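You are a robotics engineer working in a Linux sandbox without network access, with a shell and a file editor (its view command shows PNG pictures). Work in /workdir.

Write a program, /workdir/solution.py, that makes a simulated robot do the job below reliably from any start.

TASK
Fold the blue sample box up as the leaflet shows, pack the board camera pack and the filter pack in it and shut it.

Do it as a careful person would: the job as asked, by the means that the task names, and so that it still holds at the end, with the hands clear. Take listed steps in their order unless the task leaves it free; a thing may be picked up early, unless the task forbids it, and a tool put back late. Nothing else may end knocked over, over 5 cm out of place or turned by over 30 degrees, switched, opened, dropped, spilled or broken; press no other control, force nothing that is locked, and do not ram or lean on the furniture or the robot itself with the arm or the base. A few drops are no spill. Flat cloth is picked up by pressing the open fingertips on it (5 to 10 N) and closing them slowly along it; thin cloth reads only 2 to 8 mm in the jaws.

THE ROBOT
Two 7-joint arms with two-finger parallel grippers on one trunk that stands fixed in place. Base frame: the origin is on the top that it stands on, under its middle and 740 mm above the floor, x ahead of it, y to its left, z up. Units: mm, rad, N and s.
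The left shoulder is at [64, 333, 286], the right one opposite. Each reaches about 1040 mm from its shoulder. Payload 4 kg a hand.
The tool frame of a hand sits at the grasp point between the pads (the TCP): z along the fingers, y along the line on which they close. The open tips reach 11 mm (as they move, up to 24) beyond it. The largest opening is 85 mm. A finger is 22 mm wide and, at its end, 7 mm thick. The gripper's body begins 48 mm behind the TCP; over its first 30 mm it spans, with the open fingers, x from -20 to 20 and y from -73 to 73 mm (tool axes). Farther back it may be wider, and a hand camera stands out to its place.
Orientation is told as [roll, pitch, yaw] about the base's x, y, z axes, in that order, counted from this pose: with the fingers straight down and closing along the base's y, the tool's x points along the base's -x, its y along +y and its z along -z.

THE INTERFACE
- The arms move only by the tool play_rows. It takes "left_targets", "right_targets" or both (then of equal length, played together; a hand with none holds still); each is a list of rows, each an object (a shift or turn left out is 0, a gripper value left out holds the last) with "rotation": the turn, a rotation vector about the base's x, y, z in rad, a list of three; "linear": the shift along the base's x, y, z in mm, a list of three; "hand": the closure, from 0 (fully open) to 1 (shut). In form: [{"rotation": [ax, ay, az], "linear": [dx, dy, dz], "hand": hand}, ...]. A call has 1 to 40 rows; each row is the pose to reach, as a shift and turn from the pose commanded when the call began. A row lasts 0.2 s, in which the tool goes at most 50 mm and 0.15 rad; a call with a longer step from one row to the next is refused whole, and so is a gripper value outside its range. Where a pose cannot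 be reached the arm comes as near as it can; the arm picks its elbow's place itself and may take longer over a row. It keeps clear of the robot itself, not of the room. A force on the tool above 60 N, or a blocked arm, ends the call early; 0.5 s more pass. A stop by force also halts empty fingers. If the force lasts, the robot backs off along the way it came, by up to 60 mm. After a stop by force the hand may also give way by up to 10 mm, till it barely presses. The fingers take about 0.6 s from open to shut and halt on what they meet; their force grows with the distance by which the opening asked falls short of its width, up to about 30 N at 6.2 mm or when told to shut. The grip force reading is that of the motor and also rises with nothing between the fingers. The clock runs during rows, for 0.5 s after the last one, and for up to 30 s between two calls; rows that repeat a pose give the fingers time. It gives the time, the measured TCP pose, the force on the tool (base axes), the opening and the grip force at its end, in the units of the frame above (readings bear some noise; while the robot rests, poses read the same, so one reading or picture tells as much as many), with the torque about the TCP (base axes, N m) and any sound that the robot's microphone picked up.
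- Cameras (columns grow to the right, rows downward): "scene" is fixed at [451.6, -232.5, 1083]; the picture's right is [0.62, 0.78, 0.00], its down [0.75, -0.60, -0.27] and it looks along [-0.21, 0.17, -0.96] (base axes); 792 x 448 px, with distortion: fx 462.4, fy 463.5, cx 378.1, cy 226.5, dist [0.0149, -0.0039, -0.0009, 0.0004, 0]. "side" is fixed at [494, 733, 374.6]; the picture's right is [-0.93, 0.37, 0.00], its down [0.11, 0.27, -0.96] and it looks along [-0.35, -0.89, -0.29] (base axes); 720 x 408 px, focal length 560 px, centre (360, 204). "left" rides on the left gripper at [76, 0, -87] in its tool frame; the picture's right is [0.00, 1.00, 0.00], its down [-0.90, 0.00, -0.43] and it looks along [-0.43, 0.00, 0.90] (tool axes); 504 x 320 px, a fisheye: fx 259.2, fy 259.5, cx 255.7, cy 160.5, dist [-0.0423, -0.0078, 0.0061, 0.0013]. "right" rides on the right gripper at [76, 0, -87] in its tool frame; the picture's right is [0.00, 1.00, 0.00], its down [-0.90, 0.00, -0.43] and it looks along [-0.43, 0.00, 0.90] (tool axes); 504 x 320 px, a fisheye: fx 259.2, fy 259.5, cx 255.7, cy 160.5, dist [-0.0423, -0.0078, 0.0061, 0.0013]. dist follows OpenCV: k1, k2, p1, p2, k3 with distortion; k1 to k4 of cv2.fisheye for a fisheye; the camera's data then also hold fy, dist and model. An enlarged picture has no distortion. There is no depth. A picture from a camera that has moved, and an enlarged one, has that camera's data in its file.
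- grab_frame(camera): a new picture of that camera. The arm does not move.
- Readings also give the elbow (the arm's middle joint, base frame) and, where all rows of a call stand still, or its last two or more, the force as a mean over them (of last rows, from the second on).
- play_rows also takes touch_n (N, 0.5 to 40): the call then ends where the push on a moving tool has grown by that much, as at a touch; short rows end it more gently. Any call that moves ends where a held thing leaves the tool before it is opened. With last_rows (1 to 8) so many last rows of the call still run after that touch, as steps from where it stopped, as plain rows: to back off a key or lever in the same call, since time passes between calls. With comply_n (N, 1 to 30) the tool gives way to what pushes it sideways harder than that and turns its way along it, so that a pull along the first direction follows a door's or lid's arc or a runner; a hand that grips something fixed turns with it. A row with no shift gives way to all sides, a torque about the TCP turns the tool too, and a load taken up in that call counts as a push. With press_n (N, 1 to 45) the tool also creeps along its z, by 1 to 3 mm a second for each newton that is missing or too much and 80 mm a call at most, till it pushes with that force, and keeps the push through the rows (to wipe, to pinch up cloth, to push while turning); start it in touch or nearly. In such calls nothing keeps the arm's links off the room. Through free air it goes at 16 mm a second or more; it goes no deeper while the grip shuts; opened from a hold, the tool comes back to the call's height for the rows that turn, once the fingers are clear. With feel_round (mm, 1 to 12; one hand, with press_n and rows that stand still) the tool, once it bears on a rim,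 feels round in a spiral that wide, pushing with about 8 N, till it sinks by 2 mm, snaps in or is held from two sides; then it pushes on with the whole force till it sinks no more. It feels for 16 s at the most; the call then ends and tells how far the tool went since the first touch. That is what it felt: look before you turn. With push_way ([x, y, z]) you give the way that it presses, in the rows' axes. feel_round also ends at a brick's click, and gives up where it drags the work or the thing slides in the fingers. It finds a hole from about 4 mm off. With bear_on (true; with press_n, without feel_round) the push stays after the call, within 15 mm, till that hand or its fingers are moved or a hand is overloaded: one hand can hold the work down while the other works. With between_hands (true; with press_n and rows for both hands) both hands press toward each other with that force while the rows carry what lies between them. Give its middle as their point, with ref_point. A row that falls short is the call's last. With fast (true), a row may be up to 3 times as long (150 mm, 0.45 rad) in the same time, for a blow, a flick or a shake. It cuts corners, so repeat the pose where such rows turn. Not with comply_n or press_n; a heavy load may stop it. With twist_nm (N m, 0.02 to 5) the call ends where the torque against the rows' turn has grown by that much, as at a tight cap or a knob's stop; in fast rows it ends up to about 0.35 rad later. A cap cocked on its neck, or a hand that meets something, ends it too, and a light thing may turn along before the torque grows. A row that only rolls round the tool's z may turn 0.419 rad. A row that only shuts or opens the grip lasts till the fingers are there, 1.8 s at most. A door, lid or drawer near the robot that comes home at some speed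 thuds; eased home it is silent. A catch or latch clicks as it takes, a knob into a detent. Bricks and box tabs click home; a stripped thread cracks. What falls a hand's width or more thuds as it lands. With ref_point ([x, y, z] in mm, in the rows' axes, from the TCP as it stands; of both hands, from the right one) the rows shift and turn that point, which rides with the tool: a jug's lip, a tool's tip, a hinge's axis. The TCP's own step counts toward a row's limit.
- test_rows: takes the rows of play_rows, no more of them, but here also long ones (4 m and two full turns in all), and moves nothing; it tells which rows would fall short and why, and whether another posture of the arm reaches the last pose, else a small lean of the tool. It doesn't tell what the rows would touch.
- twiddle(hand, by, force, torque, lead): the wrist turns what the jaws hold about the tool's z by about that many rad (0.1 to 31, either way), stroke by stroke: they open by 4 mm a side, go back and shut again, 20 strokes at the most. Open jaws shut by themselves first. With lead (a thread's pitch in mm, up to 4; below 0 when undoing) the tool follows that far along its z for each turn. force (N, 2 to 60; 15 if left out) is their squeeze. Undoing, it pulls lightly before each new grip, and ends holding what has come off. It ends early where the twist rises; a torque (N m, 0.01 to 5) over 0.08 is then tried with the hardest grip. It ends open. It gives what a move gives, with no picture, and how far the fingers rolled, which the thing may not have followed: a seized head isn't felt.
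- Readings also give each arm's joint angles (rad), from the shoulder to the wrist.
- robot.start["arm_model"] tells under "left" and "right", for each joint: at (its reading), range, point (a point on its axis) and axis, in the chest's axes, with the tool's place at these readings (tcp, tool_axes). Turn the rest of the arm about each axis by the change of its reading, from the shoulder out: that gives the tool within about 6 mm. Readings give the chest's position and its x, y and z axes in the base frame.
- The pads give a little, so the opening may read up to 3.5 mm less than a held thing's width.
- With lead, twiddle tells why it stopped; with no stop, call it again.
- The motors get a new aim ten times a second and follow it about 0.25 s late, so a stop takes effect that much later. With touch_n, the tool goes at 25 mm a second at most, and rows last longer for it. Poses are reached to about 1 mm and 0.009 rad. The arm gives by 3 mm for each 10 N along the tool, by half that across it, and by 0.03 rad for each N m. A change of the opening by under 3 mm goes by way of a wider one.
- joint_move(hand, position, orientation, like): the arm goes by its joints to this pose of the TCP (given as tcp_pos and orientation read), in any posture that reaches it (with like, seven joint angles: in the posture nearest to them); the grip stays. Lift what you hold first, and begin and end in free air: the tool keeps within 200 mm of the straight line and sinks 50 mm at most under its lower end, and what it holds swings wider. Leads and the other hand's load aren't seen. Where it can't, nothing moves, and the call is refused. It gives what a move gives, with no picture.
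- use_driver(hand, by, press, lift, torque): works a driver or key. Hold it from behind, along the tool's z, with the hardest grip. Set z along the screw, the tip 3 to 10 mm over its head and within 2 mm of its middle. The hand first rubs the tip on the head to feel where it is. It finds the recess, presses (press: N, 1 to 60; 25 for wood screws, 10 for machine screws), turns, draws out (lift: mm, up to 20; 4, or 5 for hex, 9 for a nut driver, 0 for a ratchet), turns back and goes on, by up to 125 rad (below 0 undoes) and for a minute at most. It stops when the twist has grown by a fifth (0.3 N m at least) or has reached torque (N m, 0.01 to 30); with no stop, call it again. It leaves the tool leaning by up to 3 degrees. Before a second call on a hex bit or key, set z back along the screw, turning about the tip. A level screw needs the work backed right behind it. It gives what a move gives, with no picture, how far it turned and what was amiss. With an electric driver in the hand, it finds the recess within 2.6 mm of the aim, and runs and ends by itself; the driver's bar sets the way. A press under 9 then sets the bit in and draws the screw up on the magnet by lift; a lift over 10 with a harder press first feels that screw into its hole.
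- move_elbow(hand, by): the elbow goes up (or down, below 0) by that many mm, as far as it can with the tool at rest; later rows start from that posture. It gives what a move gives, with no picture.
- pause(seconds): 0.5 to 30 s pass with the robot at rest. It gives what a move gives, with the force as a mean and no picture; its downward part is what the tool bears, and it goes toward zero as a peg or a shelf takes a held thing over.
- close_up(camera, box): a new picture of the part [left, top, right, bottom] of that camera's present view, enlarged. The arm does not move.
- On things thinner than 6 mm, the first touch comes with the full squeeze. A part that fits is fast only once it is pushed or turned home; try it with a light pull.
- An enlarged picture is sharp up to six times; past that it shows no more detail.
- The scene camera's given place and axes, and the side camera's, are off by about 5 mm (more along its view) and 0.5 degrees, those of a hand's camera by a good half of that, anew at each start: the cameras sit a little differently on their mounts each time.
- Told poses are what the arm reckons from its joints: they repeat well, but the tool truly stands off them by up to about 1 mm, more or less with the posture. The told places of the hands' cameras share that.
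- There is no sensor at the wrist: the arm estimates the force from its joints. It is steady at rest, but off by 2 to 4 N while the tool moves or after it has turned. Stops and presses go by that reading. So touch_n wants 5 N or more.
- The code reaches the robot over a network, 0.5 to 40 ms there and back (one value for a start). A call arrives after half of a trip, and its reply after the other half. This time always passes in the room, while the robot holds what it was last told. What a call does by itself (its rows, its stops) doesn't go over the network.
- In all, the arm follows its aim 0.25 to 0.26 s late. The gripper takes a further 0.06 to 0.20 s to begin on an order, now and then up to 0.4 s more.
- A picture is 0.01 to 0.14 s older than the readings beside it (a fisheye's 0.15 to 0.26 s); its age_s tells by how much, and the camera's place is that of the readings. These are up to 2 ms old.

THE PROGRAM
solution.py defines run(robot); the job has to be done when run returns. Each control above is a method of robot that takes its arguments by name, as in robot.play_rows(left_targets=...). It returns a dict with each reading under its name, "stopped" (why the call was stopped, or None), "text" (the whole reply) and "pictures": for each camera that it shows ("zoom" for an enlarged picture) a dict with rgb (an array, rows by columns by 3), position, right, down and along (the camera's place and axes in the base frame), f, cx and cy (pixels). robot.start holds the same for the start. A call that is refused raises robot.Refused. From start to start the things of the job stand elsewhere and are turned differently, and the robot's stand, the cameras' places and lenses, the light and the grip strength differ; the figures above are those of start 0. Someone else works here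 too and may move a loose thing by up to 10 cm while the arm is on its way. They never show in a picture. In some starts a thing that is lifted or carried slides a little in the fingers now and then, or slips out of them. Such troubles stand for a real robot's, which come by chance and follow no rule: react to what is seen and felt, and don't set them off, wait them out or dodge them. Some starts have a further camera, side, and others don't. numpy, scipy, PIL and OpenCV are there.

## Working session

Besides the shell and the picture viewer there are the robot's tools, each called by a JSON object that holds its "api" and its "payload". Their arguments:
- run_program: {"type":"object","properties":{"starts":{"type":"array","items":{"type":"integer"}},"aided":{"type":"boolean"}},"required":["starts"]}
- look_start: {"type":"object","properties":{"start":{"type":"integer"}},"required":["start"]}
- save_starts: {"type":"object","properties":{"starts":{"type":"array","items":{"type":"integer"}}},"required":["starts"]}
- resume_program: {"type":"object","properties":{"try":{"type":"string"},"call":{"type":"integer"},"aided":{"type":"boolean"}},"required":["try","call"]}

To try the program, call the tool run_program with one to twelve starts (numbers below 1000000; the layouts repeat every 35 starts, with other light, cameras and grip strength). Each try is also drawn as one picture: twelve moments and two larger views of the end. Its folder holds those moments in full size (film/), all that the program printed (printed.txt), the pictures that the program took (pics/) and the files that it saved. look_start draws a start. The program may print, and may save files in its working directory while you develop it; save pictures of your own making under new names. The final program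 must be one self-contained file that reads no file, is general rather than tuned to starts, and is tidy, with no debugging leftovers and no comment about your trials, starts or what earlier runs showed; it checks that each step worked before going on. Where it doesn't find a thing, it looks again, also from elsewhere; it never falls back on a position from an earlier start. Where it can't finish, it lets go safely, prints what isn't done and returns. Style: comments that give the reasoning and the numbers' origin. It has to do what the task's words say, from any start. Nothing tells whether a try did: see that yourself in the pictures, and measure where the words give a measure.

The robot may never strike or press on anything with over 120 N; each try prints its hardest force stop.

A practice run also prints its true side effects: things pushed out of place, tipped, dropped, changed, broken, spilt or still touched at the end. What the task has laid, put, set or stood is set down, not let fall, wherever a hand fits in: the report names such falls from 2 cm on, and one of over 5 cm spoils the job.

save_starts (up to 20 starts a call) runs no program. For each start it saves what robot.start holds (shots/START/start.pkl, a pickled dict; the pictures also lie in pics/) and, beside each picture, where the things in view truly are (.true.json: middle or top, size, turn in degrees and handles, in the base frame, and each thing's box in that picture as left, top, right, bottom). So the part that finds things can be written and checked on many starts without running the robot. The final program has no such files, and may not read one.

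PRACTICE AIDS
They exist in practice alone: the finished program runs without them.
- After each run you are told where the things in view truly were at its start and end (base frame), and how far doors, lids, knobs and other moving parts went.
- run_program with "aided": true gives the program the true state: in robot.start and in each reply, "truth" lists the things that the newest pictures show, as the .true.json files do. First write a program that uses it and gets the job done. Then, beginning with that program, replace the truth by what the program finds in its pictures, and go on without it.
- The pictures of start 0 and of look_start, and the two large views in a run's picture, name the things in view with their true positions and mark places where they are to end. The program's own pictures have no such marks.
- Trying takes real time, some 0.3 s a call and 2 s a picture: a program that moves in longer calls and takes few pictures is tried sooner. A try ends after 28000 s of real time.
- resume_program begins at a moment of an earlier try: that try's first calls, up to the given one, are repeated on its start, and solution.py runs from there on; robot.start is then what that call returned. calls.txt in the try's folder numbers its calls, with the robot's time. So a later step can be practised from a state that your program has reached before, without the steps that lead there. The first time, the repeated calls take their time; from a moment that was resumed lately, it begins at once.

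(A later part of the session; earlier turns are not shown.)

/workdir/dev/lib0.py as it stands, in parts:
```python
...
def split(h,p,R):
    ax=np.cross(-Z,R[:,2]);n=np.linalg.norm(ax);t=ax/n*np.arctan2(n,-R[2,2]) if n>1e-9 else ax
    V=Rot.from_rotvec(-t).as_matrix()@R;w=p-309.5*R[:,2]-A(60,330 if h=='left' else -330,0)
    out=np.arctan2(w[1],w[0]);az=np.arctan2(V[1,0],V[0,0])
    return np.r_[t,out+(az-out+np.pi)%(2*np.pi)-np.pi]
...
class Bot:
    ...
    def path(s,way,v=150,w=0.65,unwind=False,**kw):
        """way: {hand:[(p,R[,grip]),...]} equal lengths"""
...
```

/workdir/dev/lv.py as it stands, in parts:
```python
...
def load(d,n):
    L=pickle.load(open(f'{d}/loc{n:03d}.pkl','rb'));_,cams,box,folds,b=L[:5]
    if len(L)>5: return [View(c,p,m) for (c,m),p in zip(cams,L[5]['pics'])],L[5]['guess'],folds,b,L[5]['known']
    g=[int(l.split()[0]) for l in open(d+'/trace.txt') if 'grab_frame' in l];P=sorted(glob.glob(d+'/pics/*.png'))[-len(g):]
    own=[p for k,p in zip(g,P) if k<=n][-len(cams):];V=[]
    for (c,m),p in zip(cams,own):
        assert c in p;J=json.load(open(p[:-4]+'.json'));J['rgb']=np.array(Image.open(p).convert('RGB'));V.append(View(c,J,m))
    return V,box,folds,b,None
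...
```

```bash
cd /workdir; sed -n 790,1175p solution.py
```

```text
                         (60, 40, 20, -30, 20, -27), (100, 36, 15, -60, 12, -22),
                         (160, 36, 15, -90, 8, -22)], float),
            -1: np.array([(-16, 38, 28, 0, 0, -8), (40, 38, 28, -30, 0, -6),
                          (100, 36, 28, -70, 3, -5), (160, 36, 28, -90, 5, -5)], float)}
WING_PUSH = np.array([(20, 44, 54, 0, 14, -3), (50, 42, 50, 0, 24, -12), (90, 38, 40, 0, 28, -22),
                      (120, 34, 34, -20, 20, -28), (170, 34, 34, -30, 12, -28)], float)

EARS = {1: "back ear", -1: "front ear"}
BACK_CREASE = vec(0, HALF_DEPTH, HALF_CARD)
FRONT_CREASE = vec(0, -HALF_DEPTH, HALF_CARD)


def tuck_crease(rise, back=91):
    """The tuck's crease when the lid rises from the back wall at this angle (0 is shut)."""
    return BACK_CREASE + rot(X, back - 90) @ vec(0, 0, WALL) + LID * vec(0, -cos(rise), sin(rise))


def astride(rise, tuck, lean, opening, depth=None):
    """Fingertips with the back one on the lid and the front one on the tuck, and their axes."""
    to_lid = 90 - rise - lean
    to_tuck = 180 - tuck - to_lid
    leaning = rot(X, lean)
    corner = tuck_crease(rise) + rot(X, (to_lid - to_tuck) / 2) @ leaning @ Z * (
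        HALF_CARD / sin((to_lid + to_tuck) / 2))
    depth = depth or opening / (tan(to_lid) + tan(to_tuck))
    return corner + leaning @ vec(0, depth * tan(to_lid) - opening / 2, -depth), leaning @ tool(180)


# The flat blank rubs on the table evenly: its centre of friction and radius of gyration.
FRICTION_CENTRE, GYRATION = vec(0, 55, 0), 135
FLAT_PLACE = Place(210, 0, 90)          # where both hands reach the front wall
WALL_PLACE = Place(230, 0, 90)          # a finger fits between the front wall and a leaflet ahead
WORK_PLACE = Place(250, 0, 90)          # the upright lid clears the mast, the floor the table's edge
LOW = 14                                # packs are carried this high, so that a slip does no harm


def waiting_pose(hand, x, y):
    """Leaning out keeps the upper arm off the vertical, where the shoulder would swing round."""
    return vec(x, SIDE[hand] * y, 245), tool(0, 10), OPEN


class Job:
    def __init__(self, robot):
        self.robot, self.arms = robot, Arms(robot)
        self.mounts = {camera: np.zeros(6) for camera in ("scene", "left", "right")}
        self.packs = the_packs()
        self.box = None
        self.folds = {}                 # the panels' expected angles; only 0 and 90 are certain
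        self.clicks_before = {}         # side: the clicks heard before that wall was begun
        self.walls_held = {}            # hand: the normal of the wall that it took last
        self.side_taken = 0             # the side of the box in which a pack lies
        self.leaflet_ahead = False
        self.table = None               # the stretch of x that is sure to be table
        self.failed_seats = []          # (hand, position) where a hand could not touch down
        self.retries = 0                # of the step in hand

    # ---- small moves

    def on_box(self, tips, axes, opening=0):
        """A waypoint from fingertips and axes in the box frame."""
        return at_tips(self.box.world(tips), self.box.axes @ axes, opening)

    def rest(self, *hands):
        self.wait_at({hand: waiting_pose(hand, 360, 420) for hand in hands})

    def hover(self, *hands):
        """Ahead of the upright lid, with the whole tray in the camera's view."""
        self.wait_at({hand: waiting_pose(hand, 320, 150) for hand in hands})

    def wait_at(self, poses):
        """Go to these poses, and take the chance to bring the elbows back up.

        An elbow drifts from move to move till a joint meets its stop.  When it is up,
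        the third joint reads zero.
        """
        arms = self.arms
        ways = {hand: [pose] for hand, pose in poses.items()
                if np.linalg.norm(arms.here(hand)[0] - pose[0]) > 3}
        if ways:
            arms.move_both(ways, speed=240)
        for hand, pose in poses.items():
            if arms.is_swung_round(hand):
                arms.move(hand, waiting_pose(hand, 400, 420), speed=240)
                arms.reset_posture(hand, waiting_pose(hand, 400, 420))
                arms.move(hand, pose, speed=240)
            elif abs(arms.joints(hand)[2]) > 30:
                arms.raise_elbow(hand)

    def let_go(self, hand, opening=None, distance=90):
        """Open and draw back along the fingers, if the hand is down at the work."""
        arms = self.arms
        if arms.here(hand)[0][2] > 230:
            return
        if hand not in arms.pressing:
            arms.set_jaws(hand, opening or min(OPEN, arms.opening(hand) + 25))
        else:
            arms.ease(hand)
        arms.move(hand, backed(arms.here(hand), distance))

    def withdraw(self, hand):
        """Set down or let go of whatever the hand has, and go up and away."""
        arms = self.arms
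        if arms.holds.pop(hand, 0) > 40:                # a pack
            arms.shift(hand, (25 - arms.here(hand)[0][2]) * Z, touch_n=10)
        self.let_go(hand)
        position, axes, _ = arms.here(hand)
        if position[2] < 230:           # the upright lid ends 221 over the table
            arms.move(hand, (vec(*position[:2], 250), axes, None))
        self.rest(hand)

    def back_off(self):
        for hand in sorted(SHOULDER, key=lambda hand: hand in self.arms.holds):
            for _ in range(2):
                try:
                    self.withdraw(hand)
                    break
                except (Trouble, self.robot.Refused) as trouble:
                    print("While backing off,", trouble)
                    if self.arms.here(hand)[0][2] > 200:    # in free air the joints find a way
                        self.arms.reset_posture(hand, waiting_pose(hand, 400, 420))

    def grasp_wall(self, hand, normal):
        """Single card reads 3 in the jaws, a rolled side wall 9 to 10."""
        least, most = (7, 13) if normal[0] else (1.5, 6)
        self.arms.grasp(hand, least, most, "a wall of the box")
        self.walls_held[hand] = normal

    def pin(self, hand, tips, axes, force, *before):
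        """Hold the card down with shut fingertips."""
        self.arms.move(hand, *before, self.on_box(vec(*tips) + 8 * Z, axes))
        self.arms.touch(hand, -18 * Z, "the card")
        self.arms.press(hand, force)

    def carry(self, hand, goal, speed=100):
        """Slide the box, which this hand holds by a wall, to another place."""
        start, held = self.box, self.arms.here(hand)
        turn = wrap(goal.yaw - start.yaw)
        way = [shifted(turned(held, start.middle, rot(Z, share * turn)),
                       share * (goal.middle - start.middle))
               for share in np.linspace(0, 1, 2 + int(abs(turn) / 10))[1:]]
        self.arms.move(hand, *way, speed=speed)
        self.box = goal

    def hold(self, side, place, grasp):
        """Have this side's hand hold the box at a place.  Returns the other hand's view of it."""
        arms, hand, other = self.arms, HAND[side], HAND[-side]
        if hand not in arms.holds:
            if not arms.holds and not arms.pressing:
                self.measure(*SHOULDER)
            self.hover(hand)
            grasp()
        self.let_go(other)
        self.carry(hand, place)
        return self.measure(other)[0]

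    # ---- looking

    def look(self, *cameras):
        time.sleep(.3)                  # a hand camera's picture is up to 0.26 s old
        return [View(camera, self.arms.take(self.robot.grab_frame(camera=camera))["pictures"][camera],
                     self.mounts[camera]) for camera in cameras]

    def locate(self, views, calibrate=False):
        """Find the box in these views: close to where it should be and, if it is loose, farther off."""
        walls = [normal for hand, normal in self.walls_held.items() if hand in self.arms.holds]
        known = (self.box, walls[0]) if walls else None
        # The flat blank shows many more edges than the folded box, and so do its false fits.
        enough, fits = 10 if self.folds else 50, []
        for span, turn_span in ((15, 5), (120, 30)):
            guess = search_box(views, self.folds, self.box, span, 0 if walls else turn_span)
            fits.append(fit_box(views, self.folds, guess, known, calibrate))
            if fits[-1][1] > (enough if self.arms.holds or self.arms.pressing else 130):
                break
        place, firmness, mounts = max(fits, key=lambda fit: fit[1])
        if firmness > enough:
            self.box = place
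            self.mounts.update(mounts)
        return firmness > enough

    def measure(self, *hands):
        """Measure the box's place from these free hands, and from elsewhere if need be."""
        expected = self.box
        self.hover(*hands)
        views = self.look(*hands)
        if not self.locate(views):
            hand, side = hands[0], SIDE[hands[0]]
            self.arms.move(hand, (vec(320, side * 230, 260), tool(side * 50, 5, side * 12), OPEN))
            views += self.look(hand, "scene")
            self.hover(hand)
            # A hand that holds the box hides much of it, but also knows where it has put it.
            if not self.locate(views) and not self.arms.holds:
                raise Trouble("the box is not to be seen")
        if (self.arms.holds or self.arms.pressing) and not self.box.near(expected, 10, 4):
            raise Trouble("the box has shifted under the hand that holds it")
        return views

    def fold_seen(self, view, name):
        return fold_angle(view, self.box, self.folds, name)

    def check_folds(self, hand, least, what, *names):
        """A picture tells a fold to about 8 degrees."""
        view = self.measure(hand)[0]
        if any(self.fold_seen(view, name) < least for name in names):
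            raise Trouble(f"{what} sprang back too far")

    def take_posture(self):
        """Up from wherever the hands stand, then to a posture with the elbows up."""
        arms = self.arms
        arms.move_both({hand: [(vec(*arms.here(hand)[0][:2], 370), arms.here(hand)[1], OPEN)]
                        for hand in SHOULDER})
        for hand in sorted(SHOULDER, key=lambda hand: -abs(arms.here(hand)[0][1])):
            arms.reset_posture(hand, shifted(waiting_pose(hand, 400, 420), 100 * Z))
        self.rest(*SHOULDER)

    def survey(self):
        """Find the blank and the packs, and fit the cameras' mounts on the blank's outline."""
        self.take_posture()
        views = self.look("scene", "left", "right")
        self.hover(*SHOULDER)
        views += self.look("left", "right")
        for chosen in (views[:1], views):
            self.box = search_box(chosen, {}, Place(170, 0, 0), 280, 180)
            if self.locate(views, calibrate=True):
                break
        else:
            raise Trouble("the blank is not to be seen")
        # The leaflet stands beyond the blank's lid.
        self.leaflet_ahead = self.box.yaw < 0
        # The table bears the mast's foot and the blank, and the folding needs it out to 320.
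        reach = self.box.world(OUTLINE)[:, 0]
        self.table = min(reach.min(), -60), max(reach.max() - 15, 320)
        for pack in self.packs:
            self.seek(pack, views)

    def calibrate(self):
        """Two views a quarter turn apart tell a hand camera's mount from the box's place."""
        arms = self.arms
        arms.move_both({hand: [(vec(280, side * 170, 210), tool(side * 90, 10), OPEN)]
                        for side, hand in HAND.items()})
        views = self.look("left", "right")
        arms.move_both({hand: [(vec(280, side * 110, 180), tool(0, 5), OPEN)]
                        for side, hand in HAND.items()})
        views += self.look("left", "right")
        if not self.locate(views, calibrate=True):
            raise Trouble("the blank is not to be seen")

    def spot(self, pack, views, z=0, xs=(-120, 480), ys=(-760, 760)):
        """Whether the pack shows in these views; other things match its print by 0.7 at most."""
        found = [find_pack(view, pack, z + pack.height, xs, ys) for view in views]
        place, match = max(found, key=lambda item: item[1])
        if match > .78:
            pack.place = place
        return match > .78

    def seek(self, pack, views=()):
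        """Look for the pack in these views, then from one place after another."""
        if views and self.spot(pack, views):
            return
        self.rest(*SHOULDER)
        if self.spot(pack, self.look("scene", "left", "right")):
            return
        for x, y, toward, lean in ((240, 170, 0, 10), (260, 540, 0, 10), (300, 330, -60, 0)):
            self.arms.move_both({hand: [(vec(x, side * y, 270), tool(side * toward, lean), OPEN)]
                                 for side, hand in HAND.items()})
            if self.spot(pack, self.look("left", "right", "scene")):
                self.rest(*SHOULDER)
                return
        raise Trouble(f"the {pack.name} is not to be seen")

    # ---- the packs

    def pack_grip(self, pack, place, quarter, lean, z=0):
        """The grip on a pack, the wrist leaning along its long (quarter 0, 2) or short side."""
        axes = rot(Z, place.yaw + 90 * quarter) @ tool(0, lean)
        width = pack.length if quarter % 2 else pack.WIDTH
        # The lower corner of the fingertips stays 5 over the ground, the pads' middle on the pack's.
        tips = place.middle + (z + 5 + 11 * sin(lean)) * Z + axes[:, 2] * vec(6, 6, 0)
        return at_tips(tips, axes, width)[0], axes, min(OPEN, width + 30)

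    def carrying_way(self, hand, pack, goal, quarter, lean):
        """Low over the table, first out from between the robot's posts, then across."""
        start = pack.place
        corner = vec(max(start.middle[0], goal.middle[0]), start.middle[1], 0)
        grips = [self.pack_grip(pack, place, quarter, lean) for place in (start, goal)]
        turn = np.degrees(between(hand, *grips)[3])
        turn += wrap(goal.yaw - start.yaw - turn)
        way = []
        for share in np.linspace(0, 1, 13):
            middle = [np.interp(share, (0, .5, 1), values)
                      for values in zip(start.middle, corner, goal.middle)]
            place = Place(*middle[:2], start.yaw + share * turn)
            way.append((*self.pack_grip(pack, place, quarter, lean, LOW)[:2], None))
        return way

    def plan_pick(self, pack, goals, grips, least=5):
        """The hand, grip and goal with most room on the way, or None if none has the least."""
        plans = []
        for hand in SHOULDER:
            for quarter, lean in grips:
                if (hand, quarter, lean) in pack.out_of_reach:
                    continue
                grip = self.pack_grip(pack, pack.place, quarter, lean)
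                for rank, middle in enumerate(goals):
                    # It ends with its long side along x.
                    for toward in ((90, -90) if quarter % 2 else (0,)):
                        goal = Place(*middle, toward - 90 * quarter)
                        way = self.carrying_way(hand, pack, goal, quarter, lean)
                        gap = min(room(hand, waypoint, self.leaflet_ahead)
                                  for waypoint in [grip, backed(grip, 110)] + way)
                        if gap > least:
                            score = min(gap, 30) - lean / 2 - 10 * rank - 5 * (quarter % 2)
                            plans.append((score, hand, quarter, lean, goal))
        return max(plans, key=lambda plan: plan[0])[1:] if plans else None

    def pick(self, hand, pack, quarter, lean):
        """Look at the pack from just above, and take it if it still lies there."""
        arms, planned, what = self.arms, pack.place, "the " + pack.name
        above = backed(self.pack_grip(pack, planned, quarter, lean), 110)
        self.rest(HAND[-SIDE[hand]])
        try:
            arms.move(hand, (vec(max(above[0][0], 240), above[0][1], 240), *above[1:]), above)
            x, y = planned.middle[:2]
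            seen = self.spot(pack, self.look(hand), 0, (x - 130, x + 130), (y - 130, y + 130))
            if not seen or not pack.place.near(planned, 25, 15):
                raise Trouble(f"{what} has been moved")
            grip = self.pack_grip(pack, pack.place, quarter, lean)
            arms.move(hand, backed(grip, 35))
            arms.reach_in(hand, grip, what)
        except OutOfReach:
            pack.out_of_reach.append((hand, quarter, lean))
            raise
        width = pack.length if quarter % 2 else pack.WIDTH
        arms.grasp(hand, width - 6, width + 3, what)
        pack.out_of_reach = []

    def in_the_way(self, pack):
        """Whether it lies where the blank, its flaps or the hands will pass."""
        x, y = pack.place.middle[:2]
        near_blank = np.linalg.norm(self.box.world(OUTLINE) - pack.place.middle, axis=1).min() < 45
        return near_blank or abs(y) < (355 if x > 130 else 290)

    def free_spots(self, pack):
        """Places beside the work, clear of the blank and of the other pack, nearest first."""
        things = [self.box.world(OUTLINE)] + [other.place.middle[None] for other in self.packs
                                              if other is not pack and other.place]
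        gaps = [50, 100]
        spots = [(x, side * y) for side in (1, -1) for x, y in ((245, 372), (170, 400), (245, 470))
                 if y < 420 or side * pack.place.middle[1] > 420 or side * self.box.middle[1] > 100]
        spots = [spot for spot in spots
                 if all(np.linalg.norm(thing[:, :2] - spot, axis=1).min() > gap
                        for thing, gap in zip(things, gaps))]
        # Close to an arm's base the hand has little room, so that counts as 150 farther.
        spots.sort(key=lambda spot: np.linalg.norm(pack.place.middle[:2] - spot)
                   + 150 * (spot[0] < 200))
        # If only the far hand can take it, that hand brings it to where the near one can.
        return spots[:3] + [(270, np.sign(pack.place.middle[1]) * 235)]

    def put_aside(self, pack):
        """Set a pack down beside the work, turned so that it can be taken for the box."""
        arms = self.arms
        grips = [(quarter, lean) for quarter in range(4) for lean in (10, 20, 30, 40)]
        # The balls round the hand are generous, so in a corner a tight plan is worth a try.
        plan = (self.plan_pick(pack, self.free_spots(pack), grips)
                or self.plan_pick(pack, self.free_spots(pack), grips, -15))
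        if plan is None:
            raise Trouble(f"no hand reaches the {pack.name}")
        hand, quarter, lean, goal = plan
        self.rest(hand)
        self.pick(hand, pack, quarter, lean)
        arms.move(hand, *self.carrying_way(hand, pack, goal, quarter, lean), speed=150)
        arms.shift(hand, -(LOW + 1) * Z, touch_n=10)
        arms.set_jaws(hand, min(OPEN, arms.opening(hand) + 25))
        self.withdraw(hand)
        self.seek(pack)

    def clear_table(self):
        for pack in self.packs:
            if self.retries:
                self.seek(pack)
            for _ in range(3):
                if self.in_the_way(pack):
                    self.put_aside(pack)
            if self.in_the_way(pack):
                raise Trouble(f"the {pack.name} still lies in the way")

    # ---- bringing the flat blank between the arms
```

```bash
cd /workdir; sed -n 1635,1745p solution.py; sed -n 1875,1924p solution.py; sed -n 188,222p solution.py
```

```text
    # still passes it.  A tilt of 12 takes the second out to 32, a finger's room from the first.

    def is_packed(self, pack, views):
        """Close to the front wall, a pack shows only from straight above."""
        x, y = self.box.middle[:2]
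        floor = 2 * HALF_CARD, (x - 70, x + 70), (y - 90, y + 90)
        seen = self.spot(pack, views, *floor)
        if not seen:
            self.rest("right")
            self.arms.move("left", (vec(x + 15, y, 260), tool(0), OPEN))
            seen = self.spot(pack, self.look("left", "scene"), *floor)
            self.hover("left")
        return seen and all(abs(self.box.local(pack.place.middle)[:2]) < (62, 32))

    def beside_box(self, pack):
        return self.box.world(vec(np.sign(self.box.local(pack.place.middle)[0]) * 190, 5, 0))[:2]

    def fetch(self, pack):
        """Take the pack by its long sides.  Returns the hand and which way round it has it."""
        for _ in range(3):
            plan = self.plan_pick(pack, [self.beside_box(pack)], [(0, 20), (2, 20)])
            if plan:
                hand, quarter = plan[:2]
                self.pick(hand, pack, quarter, 20)
                return hand, quarter
            self.put_aside(pack)
        raise Trouble(f"no hand can bring the {pack.name} to the box")

    def lay_in(self, pack, x, tilt):
        """Carry the pack low to the box, over its side wall and down onto its floor."""
        arms, (hand, quarter) = self.arms, self.fetch(pack)

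        def holding(middle, z):
            place = Place(*middle[:2], self.box.yaw - 90 - 90 * quarter)
            return *self.pack_grip(pack, place, quarter, 20, z)[:2], None

        beside = Place(*self.beside_box(pack), self.box.yaw - 90 - 90 * quarter)
        arms.move(hand, *self.carrying_way(hand, pack, beside, quarter, 20), speed=150)
        if arms.is_swung_round(hand):
            raise Trouble(f"the {hand} arm would meet a joint's stop over the box")
        lifted = holding(beside.middle, RIM + 12)
        lower_edge = self.box.world(vec(x + np.sign(tilt) * pack.WIDTH / 2, 0, HALF_CARD))
        down = turned(holding(self.box.world(vec(x, 5, 0)), HALF_CARD), lower_edge,
                      rot(self.box.axes @ Y, tilt))
        try:
            arms.move(hand, lifted, shifted(down, (RIM + 10) * Z), speed=150)
            # A pack that has slid in the fingers stands sooner; higher up it has met a wall.
            if arms.move(hand, down, touch_n=10) and arms.here(hand)[0][2] - down[0][2] > 22:
                raise Trouble(f"the {pack.name} met the box")
        except Trouble:
            if hand in arms.holds:      # back over the wall, to where it can be set down
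                arms.shift(hand, (lifted[0][2] - arms.here(hand)[0][2]) * Z)
                arms.move(hand, lifted, holding(beside.middle, LOW))
            raise
        arms.set_jaws(hand, arms.opening(hand) + 6)
        arms.move(hand, backed(arms.here(hand), 110))

    def finger_in_box(self, pack, side, x, z):
        """Beyond 32 from the middle the links would meet a rim, so there the hand leans inward."""
        lean = np.clip(np.degrees(np.arctan2(x - 32, RIM - z)), 0, 18)
        y = np.clip(self.box.local(pack.place.middle)[1], -10, 10)
        return self.on_box(vec(side * max(x, -32), y, z), side_tool(side, -90, -lean, -20))

    def push_out(self, pack, side, inner, outer):
        """Shut fingers, 12 thick at the height of the pack's top, push its outer edge to 66."""
        arms, hand = self.arms, HAND[side]
        start, end, clear = (self.finger_in_box(pack, side, x, 11)
                             for x in np.minimum(inner + vec(-17, 54 - outer, 49 - outer), 32))
        self.rest(HAND[-side])
        arms.move(hand, backed(start, 110), backed(start, 25))
        arms.reach_in(hand, start, "the " + pack.name)
        arms.move(hand, end, end, clear, speed=40)
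        arms.move(hand, backed(clear, 110))

    def draw_in(self, pack, side, inner, outer):
        """A pack by the wall would stop the wing.  Shut fingers press on its top and draw it in."""
        arms, hand = self.arms, HAND[side]
        start = self.finger_in_box(pack, side, inner + 15, pack.height + 15)
        self.press_rim(-side)           # or the box would come along
        arms.move(hand, shifted(start, 90 * Z), start)
        arms.touch(hand, -18 * Z, "the " + pack.name)
        arms.wipe(hand, self.box.axes @ (side * (64 - outer) * X), 6, 20)
        arms.shift(hand, 90 * Z)
        self.let_go(HAND[-side])

    def settle(self, pack, least):
        """See that the pack's outer edge lies between least and 71.  Returns its side of the box."""
        for _ in range(3):
            if not self.is_packed(pack, self.measure(*SHOULDER)):
                raise Trouble(f"the {pack.name} is not in the box")
            x, turn = self.box.local(pack.place.middle)[0], pack.place.yaw - self.box.yaw
            half = (pack.length * abs(cos(turn)) + pack.WIDTH * abs(sin(turn))) / 2
            side = 1 if x > 0 else -1
            if least <= abs(x) + half <= 71:
                return side
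            slide = self.push_out if abs(x) + half < least else self.draw_in
            slide(pack, side, abs(x) - half, abs(x) + half)
        raise Trouble(f"the {pack.name} did not slide into its place")

    def pack_in(self, pack):
        for hand in list(self.arms.holds):
            self.let_go(hand)
        views, taken = self.measure(*SHOULDER), self.side_taken
        if not (self.retries and self.is_packed(pack, views)):
            self.seek(pack, views)
            self.lay_in(pack, -32 * taken if taken else 12, 12 * taken)
        self.side_taken = self.settle(pack, 0 if taken else 60)

    # ---- step 6: wings and tuck

    def fold_wing(self, side):
        self.rest(*SHOULDER)

    # ---- the whole job

    def raise_flat_front(self):
        self.square_up()
        self.raise_front()

    def steps(self):
        """What is to be done, in the leaflet's order: (words, method, arguments)."""
        camera_pack, filter_pack = self.packs
        return [("finding the blank and the packs", self.survey, ()),
                ("making room for the folding", self.clear_table, ()),
                ("raising the front wall", self.raise_flat_front, ()),
                ("creasing the back wall", self.crease_back, ()),
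                ("standing both walls up", self.stand_walls, ()),
                ("folding in the first two ears", self.fold_ears, (-1,)),
                ("folding in the other two ears", self.fold_ears, (1,)),
                ("rolling in the first side wall", self.fold_side, (1,)),
                ("rolling in the other side wall", self.fold_side, (-1,)),
                ("packing the board camera pack", self.pack_in, (camera_pack,)),
                ("packing the filter pack", self.pack_in, (filter_pack,)),
                ("folding the lid's first wing", self.fold_wing, (1,)),
                ("folding its other wing", self.fold_wing, (-1,)),
                ("creasing its tuck", self.crease_tuck, ()),
                ("shutting the lid", self.shut_lid, ())]

    def see_through(self, method, arguments):
        """Every step can begin anew from free hands and a fresh look.  Returns whether it worked.

        A ValueError comes from a fit on pictures that show too little.
        """
        for self.retries in range(6):
            try:
                method(*arguments)
                return True
            except (Trouble, self.robot.Refused, ValueError) as trouble:
                print("Setback:", trouble)
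                self.back_off()
        return False


def run(robot):
    job = Job(robot)
    steps = job.steps()
    for number, (_, method, arguments) in enumerate(steps):
        if not job.see_through(method, arguments):
            print("Not done:", "; ".join(words for words, _, _ in steps[number:]))
            return
    print("The box is folded, packed and shut.")
    return folds.get(name, 0) in (0, 90) and is_steady(PANELS[name].parent, folds)


class Pack:
    """A pack and the print on its top: title, dark dot, blue stripe with a logo."""

    WIDTH = 48

    def __init__(self, name, length, height, ground, dot_y, dot_radius):
        self.name, self.length, self.height = name, length, height
        self.place = None
        self.out_of_reach = []          # grips that the arms could not take where it lies
        x, y = np.meshgrid(np.arange(.25, length, .5) - length / 2, np.arange(-23.75, 24, .5))
        top = np.ones(x.shape + (3,), np.float32) * np.float32(ground)
        top[(abs(y - 14.7) < 2.7) & (abs(x) < .41 * length)] *= .65
        top[np.hypot(x, y - dot_y) < dot_radius] = (55, 55, 55)
        top[y < -11] = (55, 85, 135)
        top[(abs(y + 17.5) < 3.5) & (abs(x) < .24 * length)] = (135, 160, 195)
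        inside = np.s_[3:-2:3, 3:-2:3]
        self.points = np.c_[x[inside].ravel(), y[inside].ravel()]
        self.slopes = np.linalg.qr(self.points - self.points.mean(0))[0]
        self.pattern = self.unshaded(cv2.GaussianBlur(top, (0, 0), 3)[inside].reshape(-1, 3))
        self.yellow = ground[0] > 2 * ground[2]

    def unshaded(self, colours):
        """Logarithms of the colours at the points, less their mean and the slope of a wall's shade."""
        logs = np.log(colours + 20)
        logs -= logs.mean(-2, keepdims=True)
        return logs - self.slopes @ (self.slopes.T @ logs.mean(-1, keepdims=True))


def the_packs():
    return [Pack("board camera pack", 70, 19, (231, 226, 216), -2, 8),
            Pack("filter pack", 56, 18, (204, 163, 37), 0, 6.3)]
```

```bash
cd /workdir/runs/062_start731; ls pics/*.png | tail -44 | xargs -n1 basename | tr '\n' ' '; cd /workdir/dev; cat > m62.py <<'E'
import glob, cv2, numpy as np, sys, json, os
d=sys.argv[1]; lo=int(sys.argv[2]); hi=int(sys.argv[3]); n=int(sys.argv[4]); sc=float(sys.argv[5])
ims=[]
for f in sorted(glob.glob(d+'/pics/*.png')):
    b=os.path.basename(f); k=int(b[:3])
    if lo<=k<=hi and 'scene' not in b:
        im=cv2.resize(cv2.imread(f),None,fx=sc,fy=sc,interpolation=cv2.INTER_AREA)
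        cv2.putText(im,b[:-4],(4,18),0,0.6,(0,255,255),2)
        ims.append(im)
        j=json.load(open(f[:-4]+'.json')); print(b, np.round(j['position']), np.round(j['along'],2))
while len(ims)%n: ims.append(ims[0]*0)
cv2.imwrite('a.png',np.vstack([np.hstack(ims[i:i+n]) for i in range(0,len(ims),n)]))
E
python3 m62.py /workdir/runs/062_start731 385 470 4 0.75
```

```text
293_right.png 309_right.png 320_left.png 338_left.png 339_right.png 344_left.png 355_left.png 357_left.png 388_right.png 412_left.png 413_right.png 416_left.png 428_left.png 429_right.png 437_left.png 438_right.png 440_left.png 441_right.png 445_right.png 459_left.png 460_right.png 464_left.png 465_scene.png 469_left.png 479_left.png 480_right.png 484_left.png 485_scene.png 489_left.png 498_left.png 499_right.png 503_left.png 504_scene.png 508_left.png 517_left.png 518_right.png 522_left.png 523_scene.png 527_left.png 536_left.png 537_right.png 541_left.png 542_scene.png 546_left.png 388_right.png [ 411. -149.  318.] [-0.58 -0.01 -0.82]
412_left.png [411. 151. 318.] [-0.58 -0.   -0.81]
413_right.png [ 411. -150.  318.] [-0.58 -0.   -0.82]
416_left.png [239. 567. 189.] [-0.42 -0.58 -0.7 ]
428_left.png [410. 150. 317.] [-0.58 -0.   -0.81]
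429_right.png [ 411. -150.  318.] [-0.58 -0.   -0.82]
437_left.png [410. 150. 318.] [-0.58 -0.   -0.81]
438_right.png [ 412. -151.  318.] [-0.58 -0.   -0.82]
440_left.png [410. 150. 318.] [-0.58 -0.   -0.81]
441_right.png [ 412. -151.  318.] [-0.58 -0.   -0.82]
445_right.png [ 394. -379.  188.] [-0.71 -0.   -0.7 ]
459_left.png [410. 150. 318.] [-0.58 -0.   -0.82]
460_right.png [ 412. -152.  318.] [-0.58  0.   -0.81]
464_left.png [341.  -0. 347.] [-0.43  0.   -0.9 ]
469_left.png [ 390. -138.  188.] [-0.71 -0.01 -0.7 ]
```

View /workdir/dev/a.png

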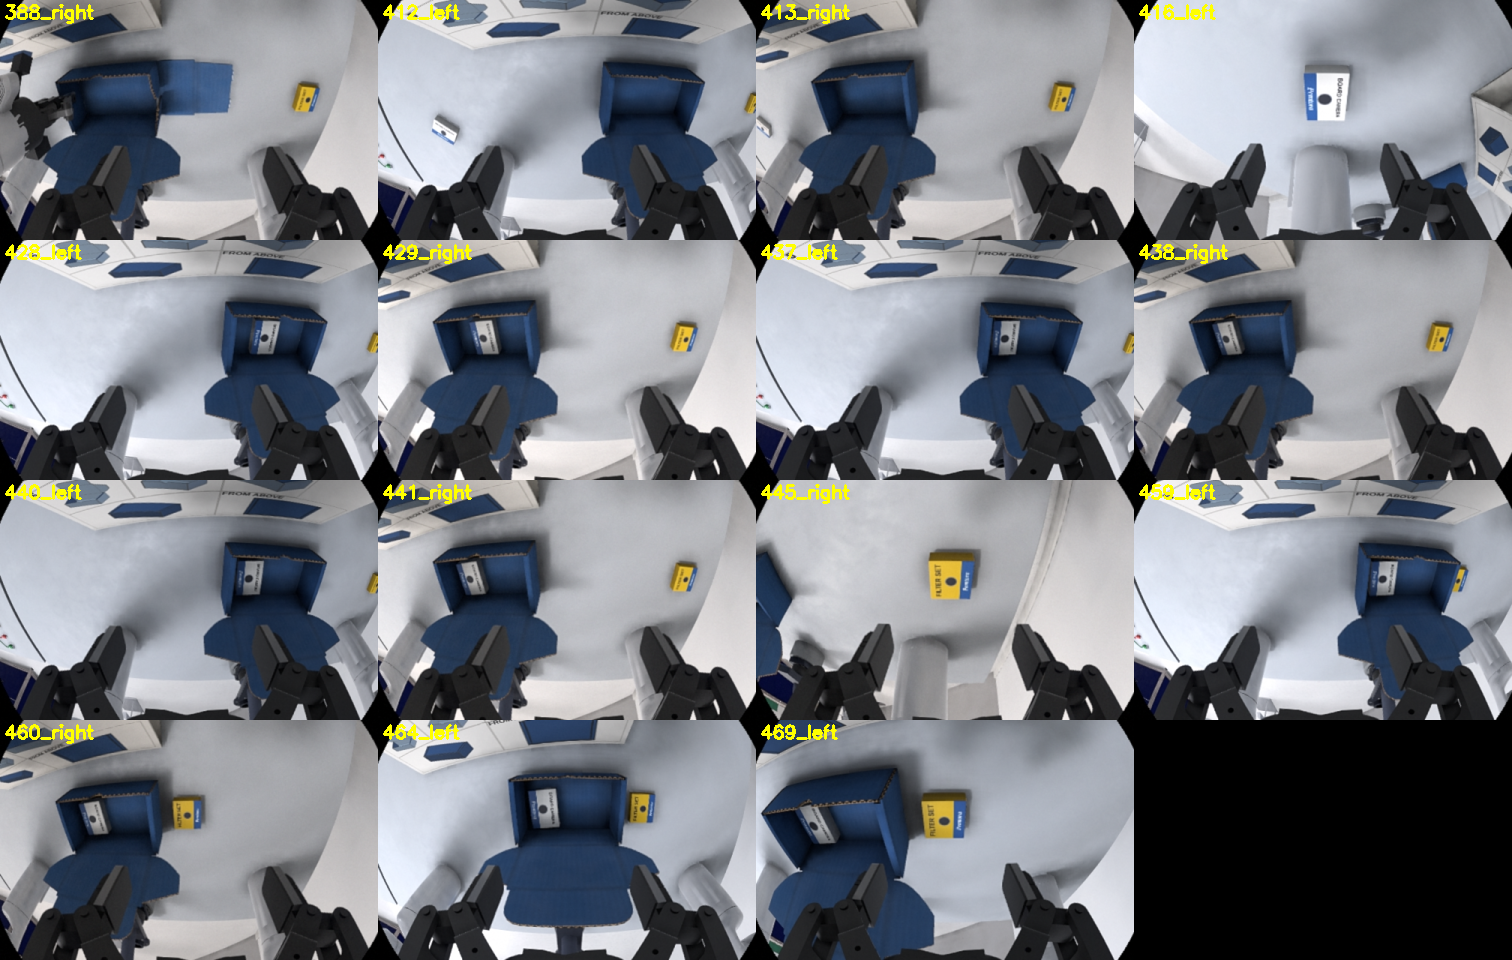

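```bash
cd /workdir/dev; cat > al.py <<'E'
import sys, difflib, glob, json, os, numpy as np
def load(d):
    out=[];t0=0
    for l in open(d+'/calls.txt'):
        p=l.split(); t=float(p[1]); out.append((int(p[0]),t,t-t0,p[3])); t0=t
    return out
a=load('/workdir/runs/'+sys.argv[1]); b=load('/workdir/runs/'+sys.argv[2])
key=lambda c:(c[3], round(c[2]/0.7) if c[3]=='play_rows' else 0)
sm=difflib.SequenceMatcher(None,[key(c) for c in a],[key(c) for c in b],autojunk=False)
for op,i1,i2,j1,j2 in sm.get_opcodes():
    if op!='equal' and abs((i2-i1)-(j2-j1))>=3:
        print(op,'ref',i1+1,i2,'run',j1+1,j2,'t',b[min(j1,len(b)-1)][1])
print(len(a),len(b))
E
for r in 062_start724 062_start729 062_start731; do echo $r; python3 al.py 062_start728 $r; done; cat dbg.py | head -120; cat /workdir/runs/062_start724/pics/$(ls /workdir/runs/062_start724/pics | grep json | sed -n 10p)
```

```text
062_start724
replace ref 32 32 run 32 66 t 72.8
insert ref 323 322 run 357 359 t 748.0
delete ref 325 327 run 362 361 t 758.7
333 367
062_start729
replace ref 28 28 run 28 39 t 66.9
replace ref 31 32 run 42 52 t 82.1
delete ref 36 40 run 56 55 t 107.0
insert ref 45 44 run 60 72 t 112.9
insert ref 178 177 run 206 211 t 425.0
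insert ref 180 179 run 214 236 t 440.5
delete ref 188 242 run 244 243 t 494.5
replace ref 252 252 run 253 279 t 511.8
delete ref 265 281 run 290 289 t 572.4
delete ref 283 286 run 291 290 t 573.5
insert ref 302 301 run 306 325 t 610.2
333 359
062_start731
insert ref 12 11 run 12 22 t 37.1
insert ref 15 14 run 26 84 t 64.1
insert ref 17 16 run 87 94 t 198.0
insert ref 19 18 run 97 104 t 221.2
insert ref 20 19 run 106 144 t 238.0
replace ref 27 32 run 154 155 t 330.0
insert ref 37 36 run 160 165 t 340.6
replace ref 38 38 run 167 171 t 351.3
insert ref 152 151 run 285 303 t 604.9
insert ref 164 163 run 315 319 t 664.3
replace ref 165 165 run 321 344 t 681.1
delete ref 187 213 run 364 363 t 763.1
delete ref 240 256 run 388 387 t 805.6
insert ref 265 264 run 398 402 t 817.8
replace ref 272 279 run 416 419 t 845.3
insert ref 283 282 run 424 499 t 857.5
delete ref 287 328 run 504 503 t 975.5
delete ref 331 333 run 506 505 t 976.3
333 505


# ======================= development hooks =======================
import pickle,traceback,glob
np.set_printoptions(precision=1,suppress=True,linewidth=200)
SHN={'front wall':'F','back wall':'B','right front ear':'rfe','left front ear':'lfe','right back ear':'rbe','left back ear':'lbe','right outer wall':'ro','right wall top':'rt','right inner wall':'ri','left outer wall':'lo','left wall top':'lt','left inner wall':'li','lid':'L','right lid wing':'rw','left lid wing':'lw','tuck flap':'T'}
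def fm(v,n=0): return '('+' '.join(f'{x:.{n}f}' for x in v)+')'
class Proxy:
    def __init__(s,r): s._r=r;s.n=0;s.start=r.start;s.Refused=r.Refused;s.last=r.start;s.fmax=0;s.log=open('trace.txt','w');s.jl=open('joints.txt','w');s.where=''
    def __getattr__(s,k):
        def f(**kw):
            o=getattr(s._r,k)(**kw);s.n+=1;s.last={**s.last,**o}
            ex=[l for l in o['text'].split('\n') if any(w in l for w in('out of reach','stopped','heard')) and 'as much as was asked' not in l and k!='move_elbow']
            if ex: print(f'   [{s.n}] >>',' | '.join(ex)[:230])
            st=[x.name+':'+str(x.lineno) for x in traceback.extract_stack()[:-1] if x.name not in('f','g','play','move','move_both','run','<module>','<listcomp>')][-3:]
            s.log.write(f"{s.n} {k} {'/'.join(st)} {s.state(True)}\n");s.log.flush()
            s.jl.write(f"{s.n} {st[-1].split(':')[0] if st else ''}/{st[0].split(':')[0] if st else ''} "+' '.join(h[0].upper()+fm(np.degrees(s.last[h+'_joint angles']))+'e'+fm(s.last[h+'_elbow']) for h in('left','right'))+'\n');s.jl.flush()
            return o
        return f
    def truth(s): return {t['name'].replace('blue sample box ',''):t for t in s.last.get('truth',[])}
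    def state(s,hands=False):
        T=s.truth();b=T.get('blue sample box');o=s.last;t=f"t={o['time_s']:.0f} "
        if hands:
            for h in('left','right'): t+=f"{h[0].upper()}{fm(o[h+'_tcp_pos'])} F{fm(o[h+'_ft_force'])} o{o[h+'_opening']:.0f} "
        if b: t+=f"box{fm(b['centre'])}{b['yaw']:.0f},{b['tilt']:.0f} "
        if 'leaflet' in T and hands: t+=f"leaf{T['leaflet']['centre'][0]:.0f} "
        return t+' '.join(f"{v}={T[k]['now']:.0f}" for k,v in SHN.items() if k in T and abs(T[k]['now'])>=1)
def hook(name,after):
    old=getattr(Job,name)
    def g(self,*a,**k):
        r=old(self,*a,**k);after(self,r,*a,**k);return r
    setattr(Job,name,g)
_fit=fit_box;FIRM=[0]
def fit_box(*a,**k):
    r=_fit(*a,**k);FIRM[0]=r[1];return r
def _loc(j,r,views,calibrate=False):
    p=j.robot;b=p.truth().get('blue sample box');e=fm(j.box.numbers()-vec(*b['centre'][:2],b['yaw']),1) if b else ''
    pickle.dump((p.n,[(v.camera,v.mount) for v in views],j.box.numbers(),j.folds,b),open(f'loc{p.n:03d}.pkl','wb'))
    print(f'  [{p.n}] locate {r} {fm(j.box.numbers(),1)} err{e} f{FIRM[0]:.0f}')
hook('locate',_loc)
def _spot(j,r,pack,*a):
    t=j.robot.truth().get(pack.name)
    print(f'  [{j.robot.n}] spot {pack.name[:6]} {r}',fm(pack.place.numbers()) if r else '',(fm(t['centre']),t['yaw']) if t else '')
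hook('spot',_spot)
hook('press_lid',lambda j,r:print(f'  press_lid {r:.1f}',j.robot.state()))
hook('steer_tuck',lambda j,r:print(f'  steered',j.robot.state()))
hook('fold_seen',lambda j,r,v,name:print(f'  seen {name} {r}'))
hook('is_packed',lambda j,r,k,v:print(f'  packed {r}',fm(j.box.local(k.place.middle)[:2],1),round(wrap(k.place.yaw-j.box.yaw))) if r else 0)
_bo=Job.back_off
def _back(j):
    import sys
    print(f'  [{j.robot.n}] at',[x.name+':'+str(x.lineno) for x in traceback.extract_tb(sys.exc_info()[2])][1:],j.robot.state(True));_bo(j)
Job.back_off=_back
def run(robot):
    p=Proxy(robot);job=Job(p);steps=job.steps();names=[s[1].__name__+''.join(str(a) if isinstance(a,int) else a.name[0] for a in s[2]) for s in steps];i0=0;t0=time.time()
    if RESUME:
        d=glob.glob(f'/workdir/runs/{RESUME[0]}*')[0];i0=names.index(RESUME[1])
        S=pickle.load(open(glob.glob(d+f'/**/st_{RESUME[1]}.pkl',recursive=True)[0],'rb'))
        p.n=S['n'];job.box=S['box'] is not None and Place(*S['box']);job.folds=S['folds'];job.mounts=S['mounts'];job.leaflet_ahead=S['la']
        for k,q in zip(job.packs,S['packs']): k.place=None if q is None else Place(*q)
        job.arms.aim,job.arms.holds,job.arms.pressing=S['aim'],S['holds'],S['pressing'];job.__dict__.update(S.get('more',{}))
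    for nm,st in list(zip(names,steps))[i0:]:
        pickle.dump(dict(n=p.n,box=job.box.numbers() if job.box else None,folds=job.folds,mounts=job.mounts,la=job.leaflet_ahead,packs=[k.place.numbers() if k.place else None for k in job.packs],aim=job.arms.aim,holds=job.arms.holds,pressing=job.arms.pressing,more=dict(walls_held=job.walls_held,table=job.table,side_taken=job.side_taken)),open(f'st_{nm}.pkl','wb'))
        if nm==STOP: break
        print(f'[{p.n}] == {nm} real{time.time()-t0:.0f} {p.state()}')
        try:
            if not job.see_through(*st[1:]): print('GAVE UP');break
        except Exception as e:
            print('FAILED',repr(e),[x.name+':'+str(x.lineno) for x in traceback.extract_tb(e.__traceback__)]);break
    job.look('scene');print(f'[{p.n}] END real{time.time()-t0:.0f}',p.state(True));print(' '*3000)
{"position": [312.7, 136.7, 188.7], "right": [-0.4396, -0.8981, -0.0018], "down": [-0.6298, 0.3069, 0.7136], "along": [-0.6403, 0.3148, -0.7006], "f": 259.2, "cx": 255.7, "cy": 160.5, "fy": 259.5, "dist": [-0.0423, -0.0078, 0.0061, 0.0013], "model": "fisheye", "age_s": 0.195}
```

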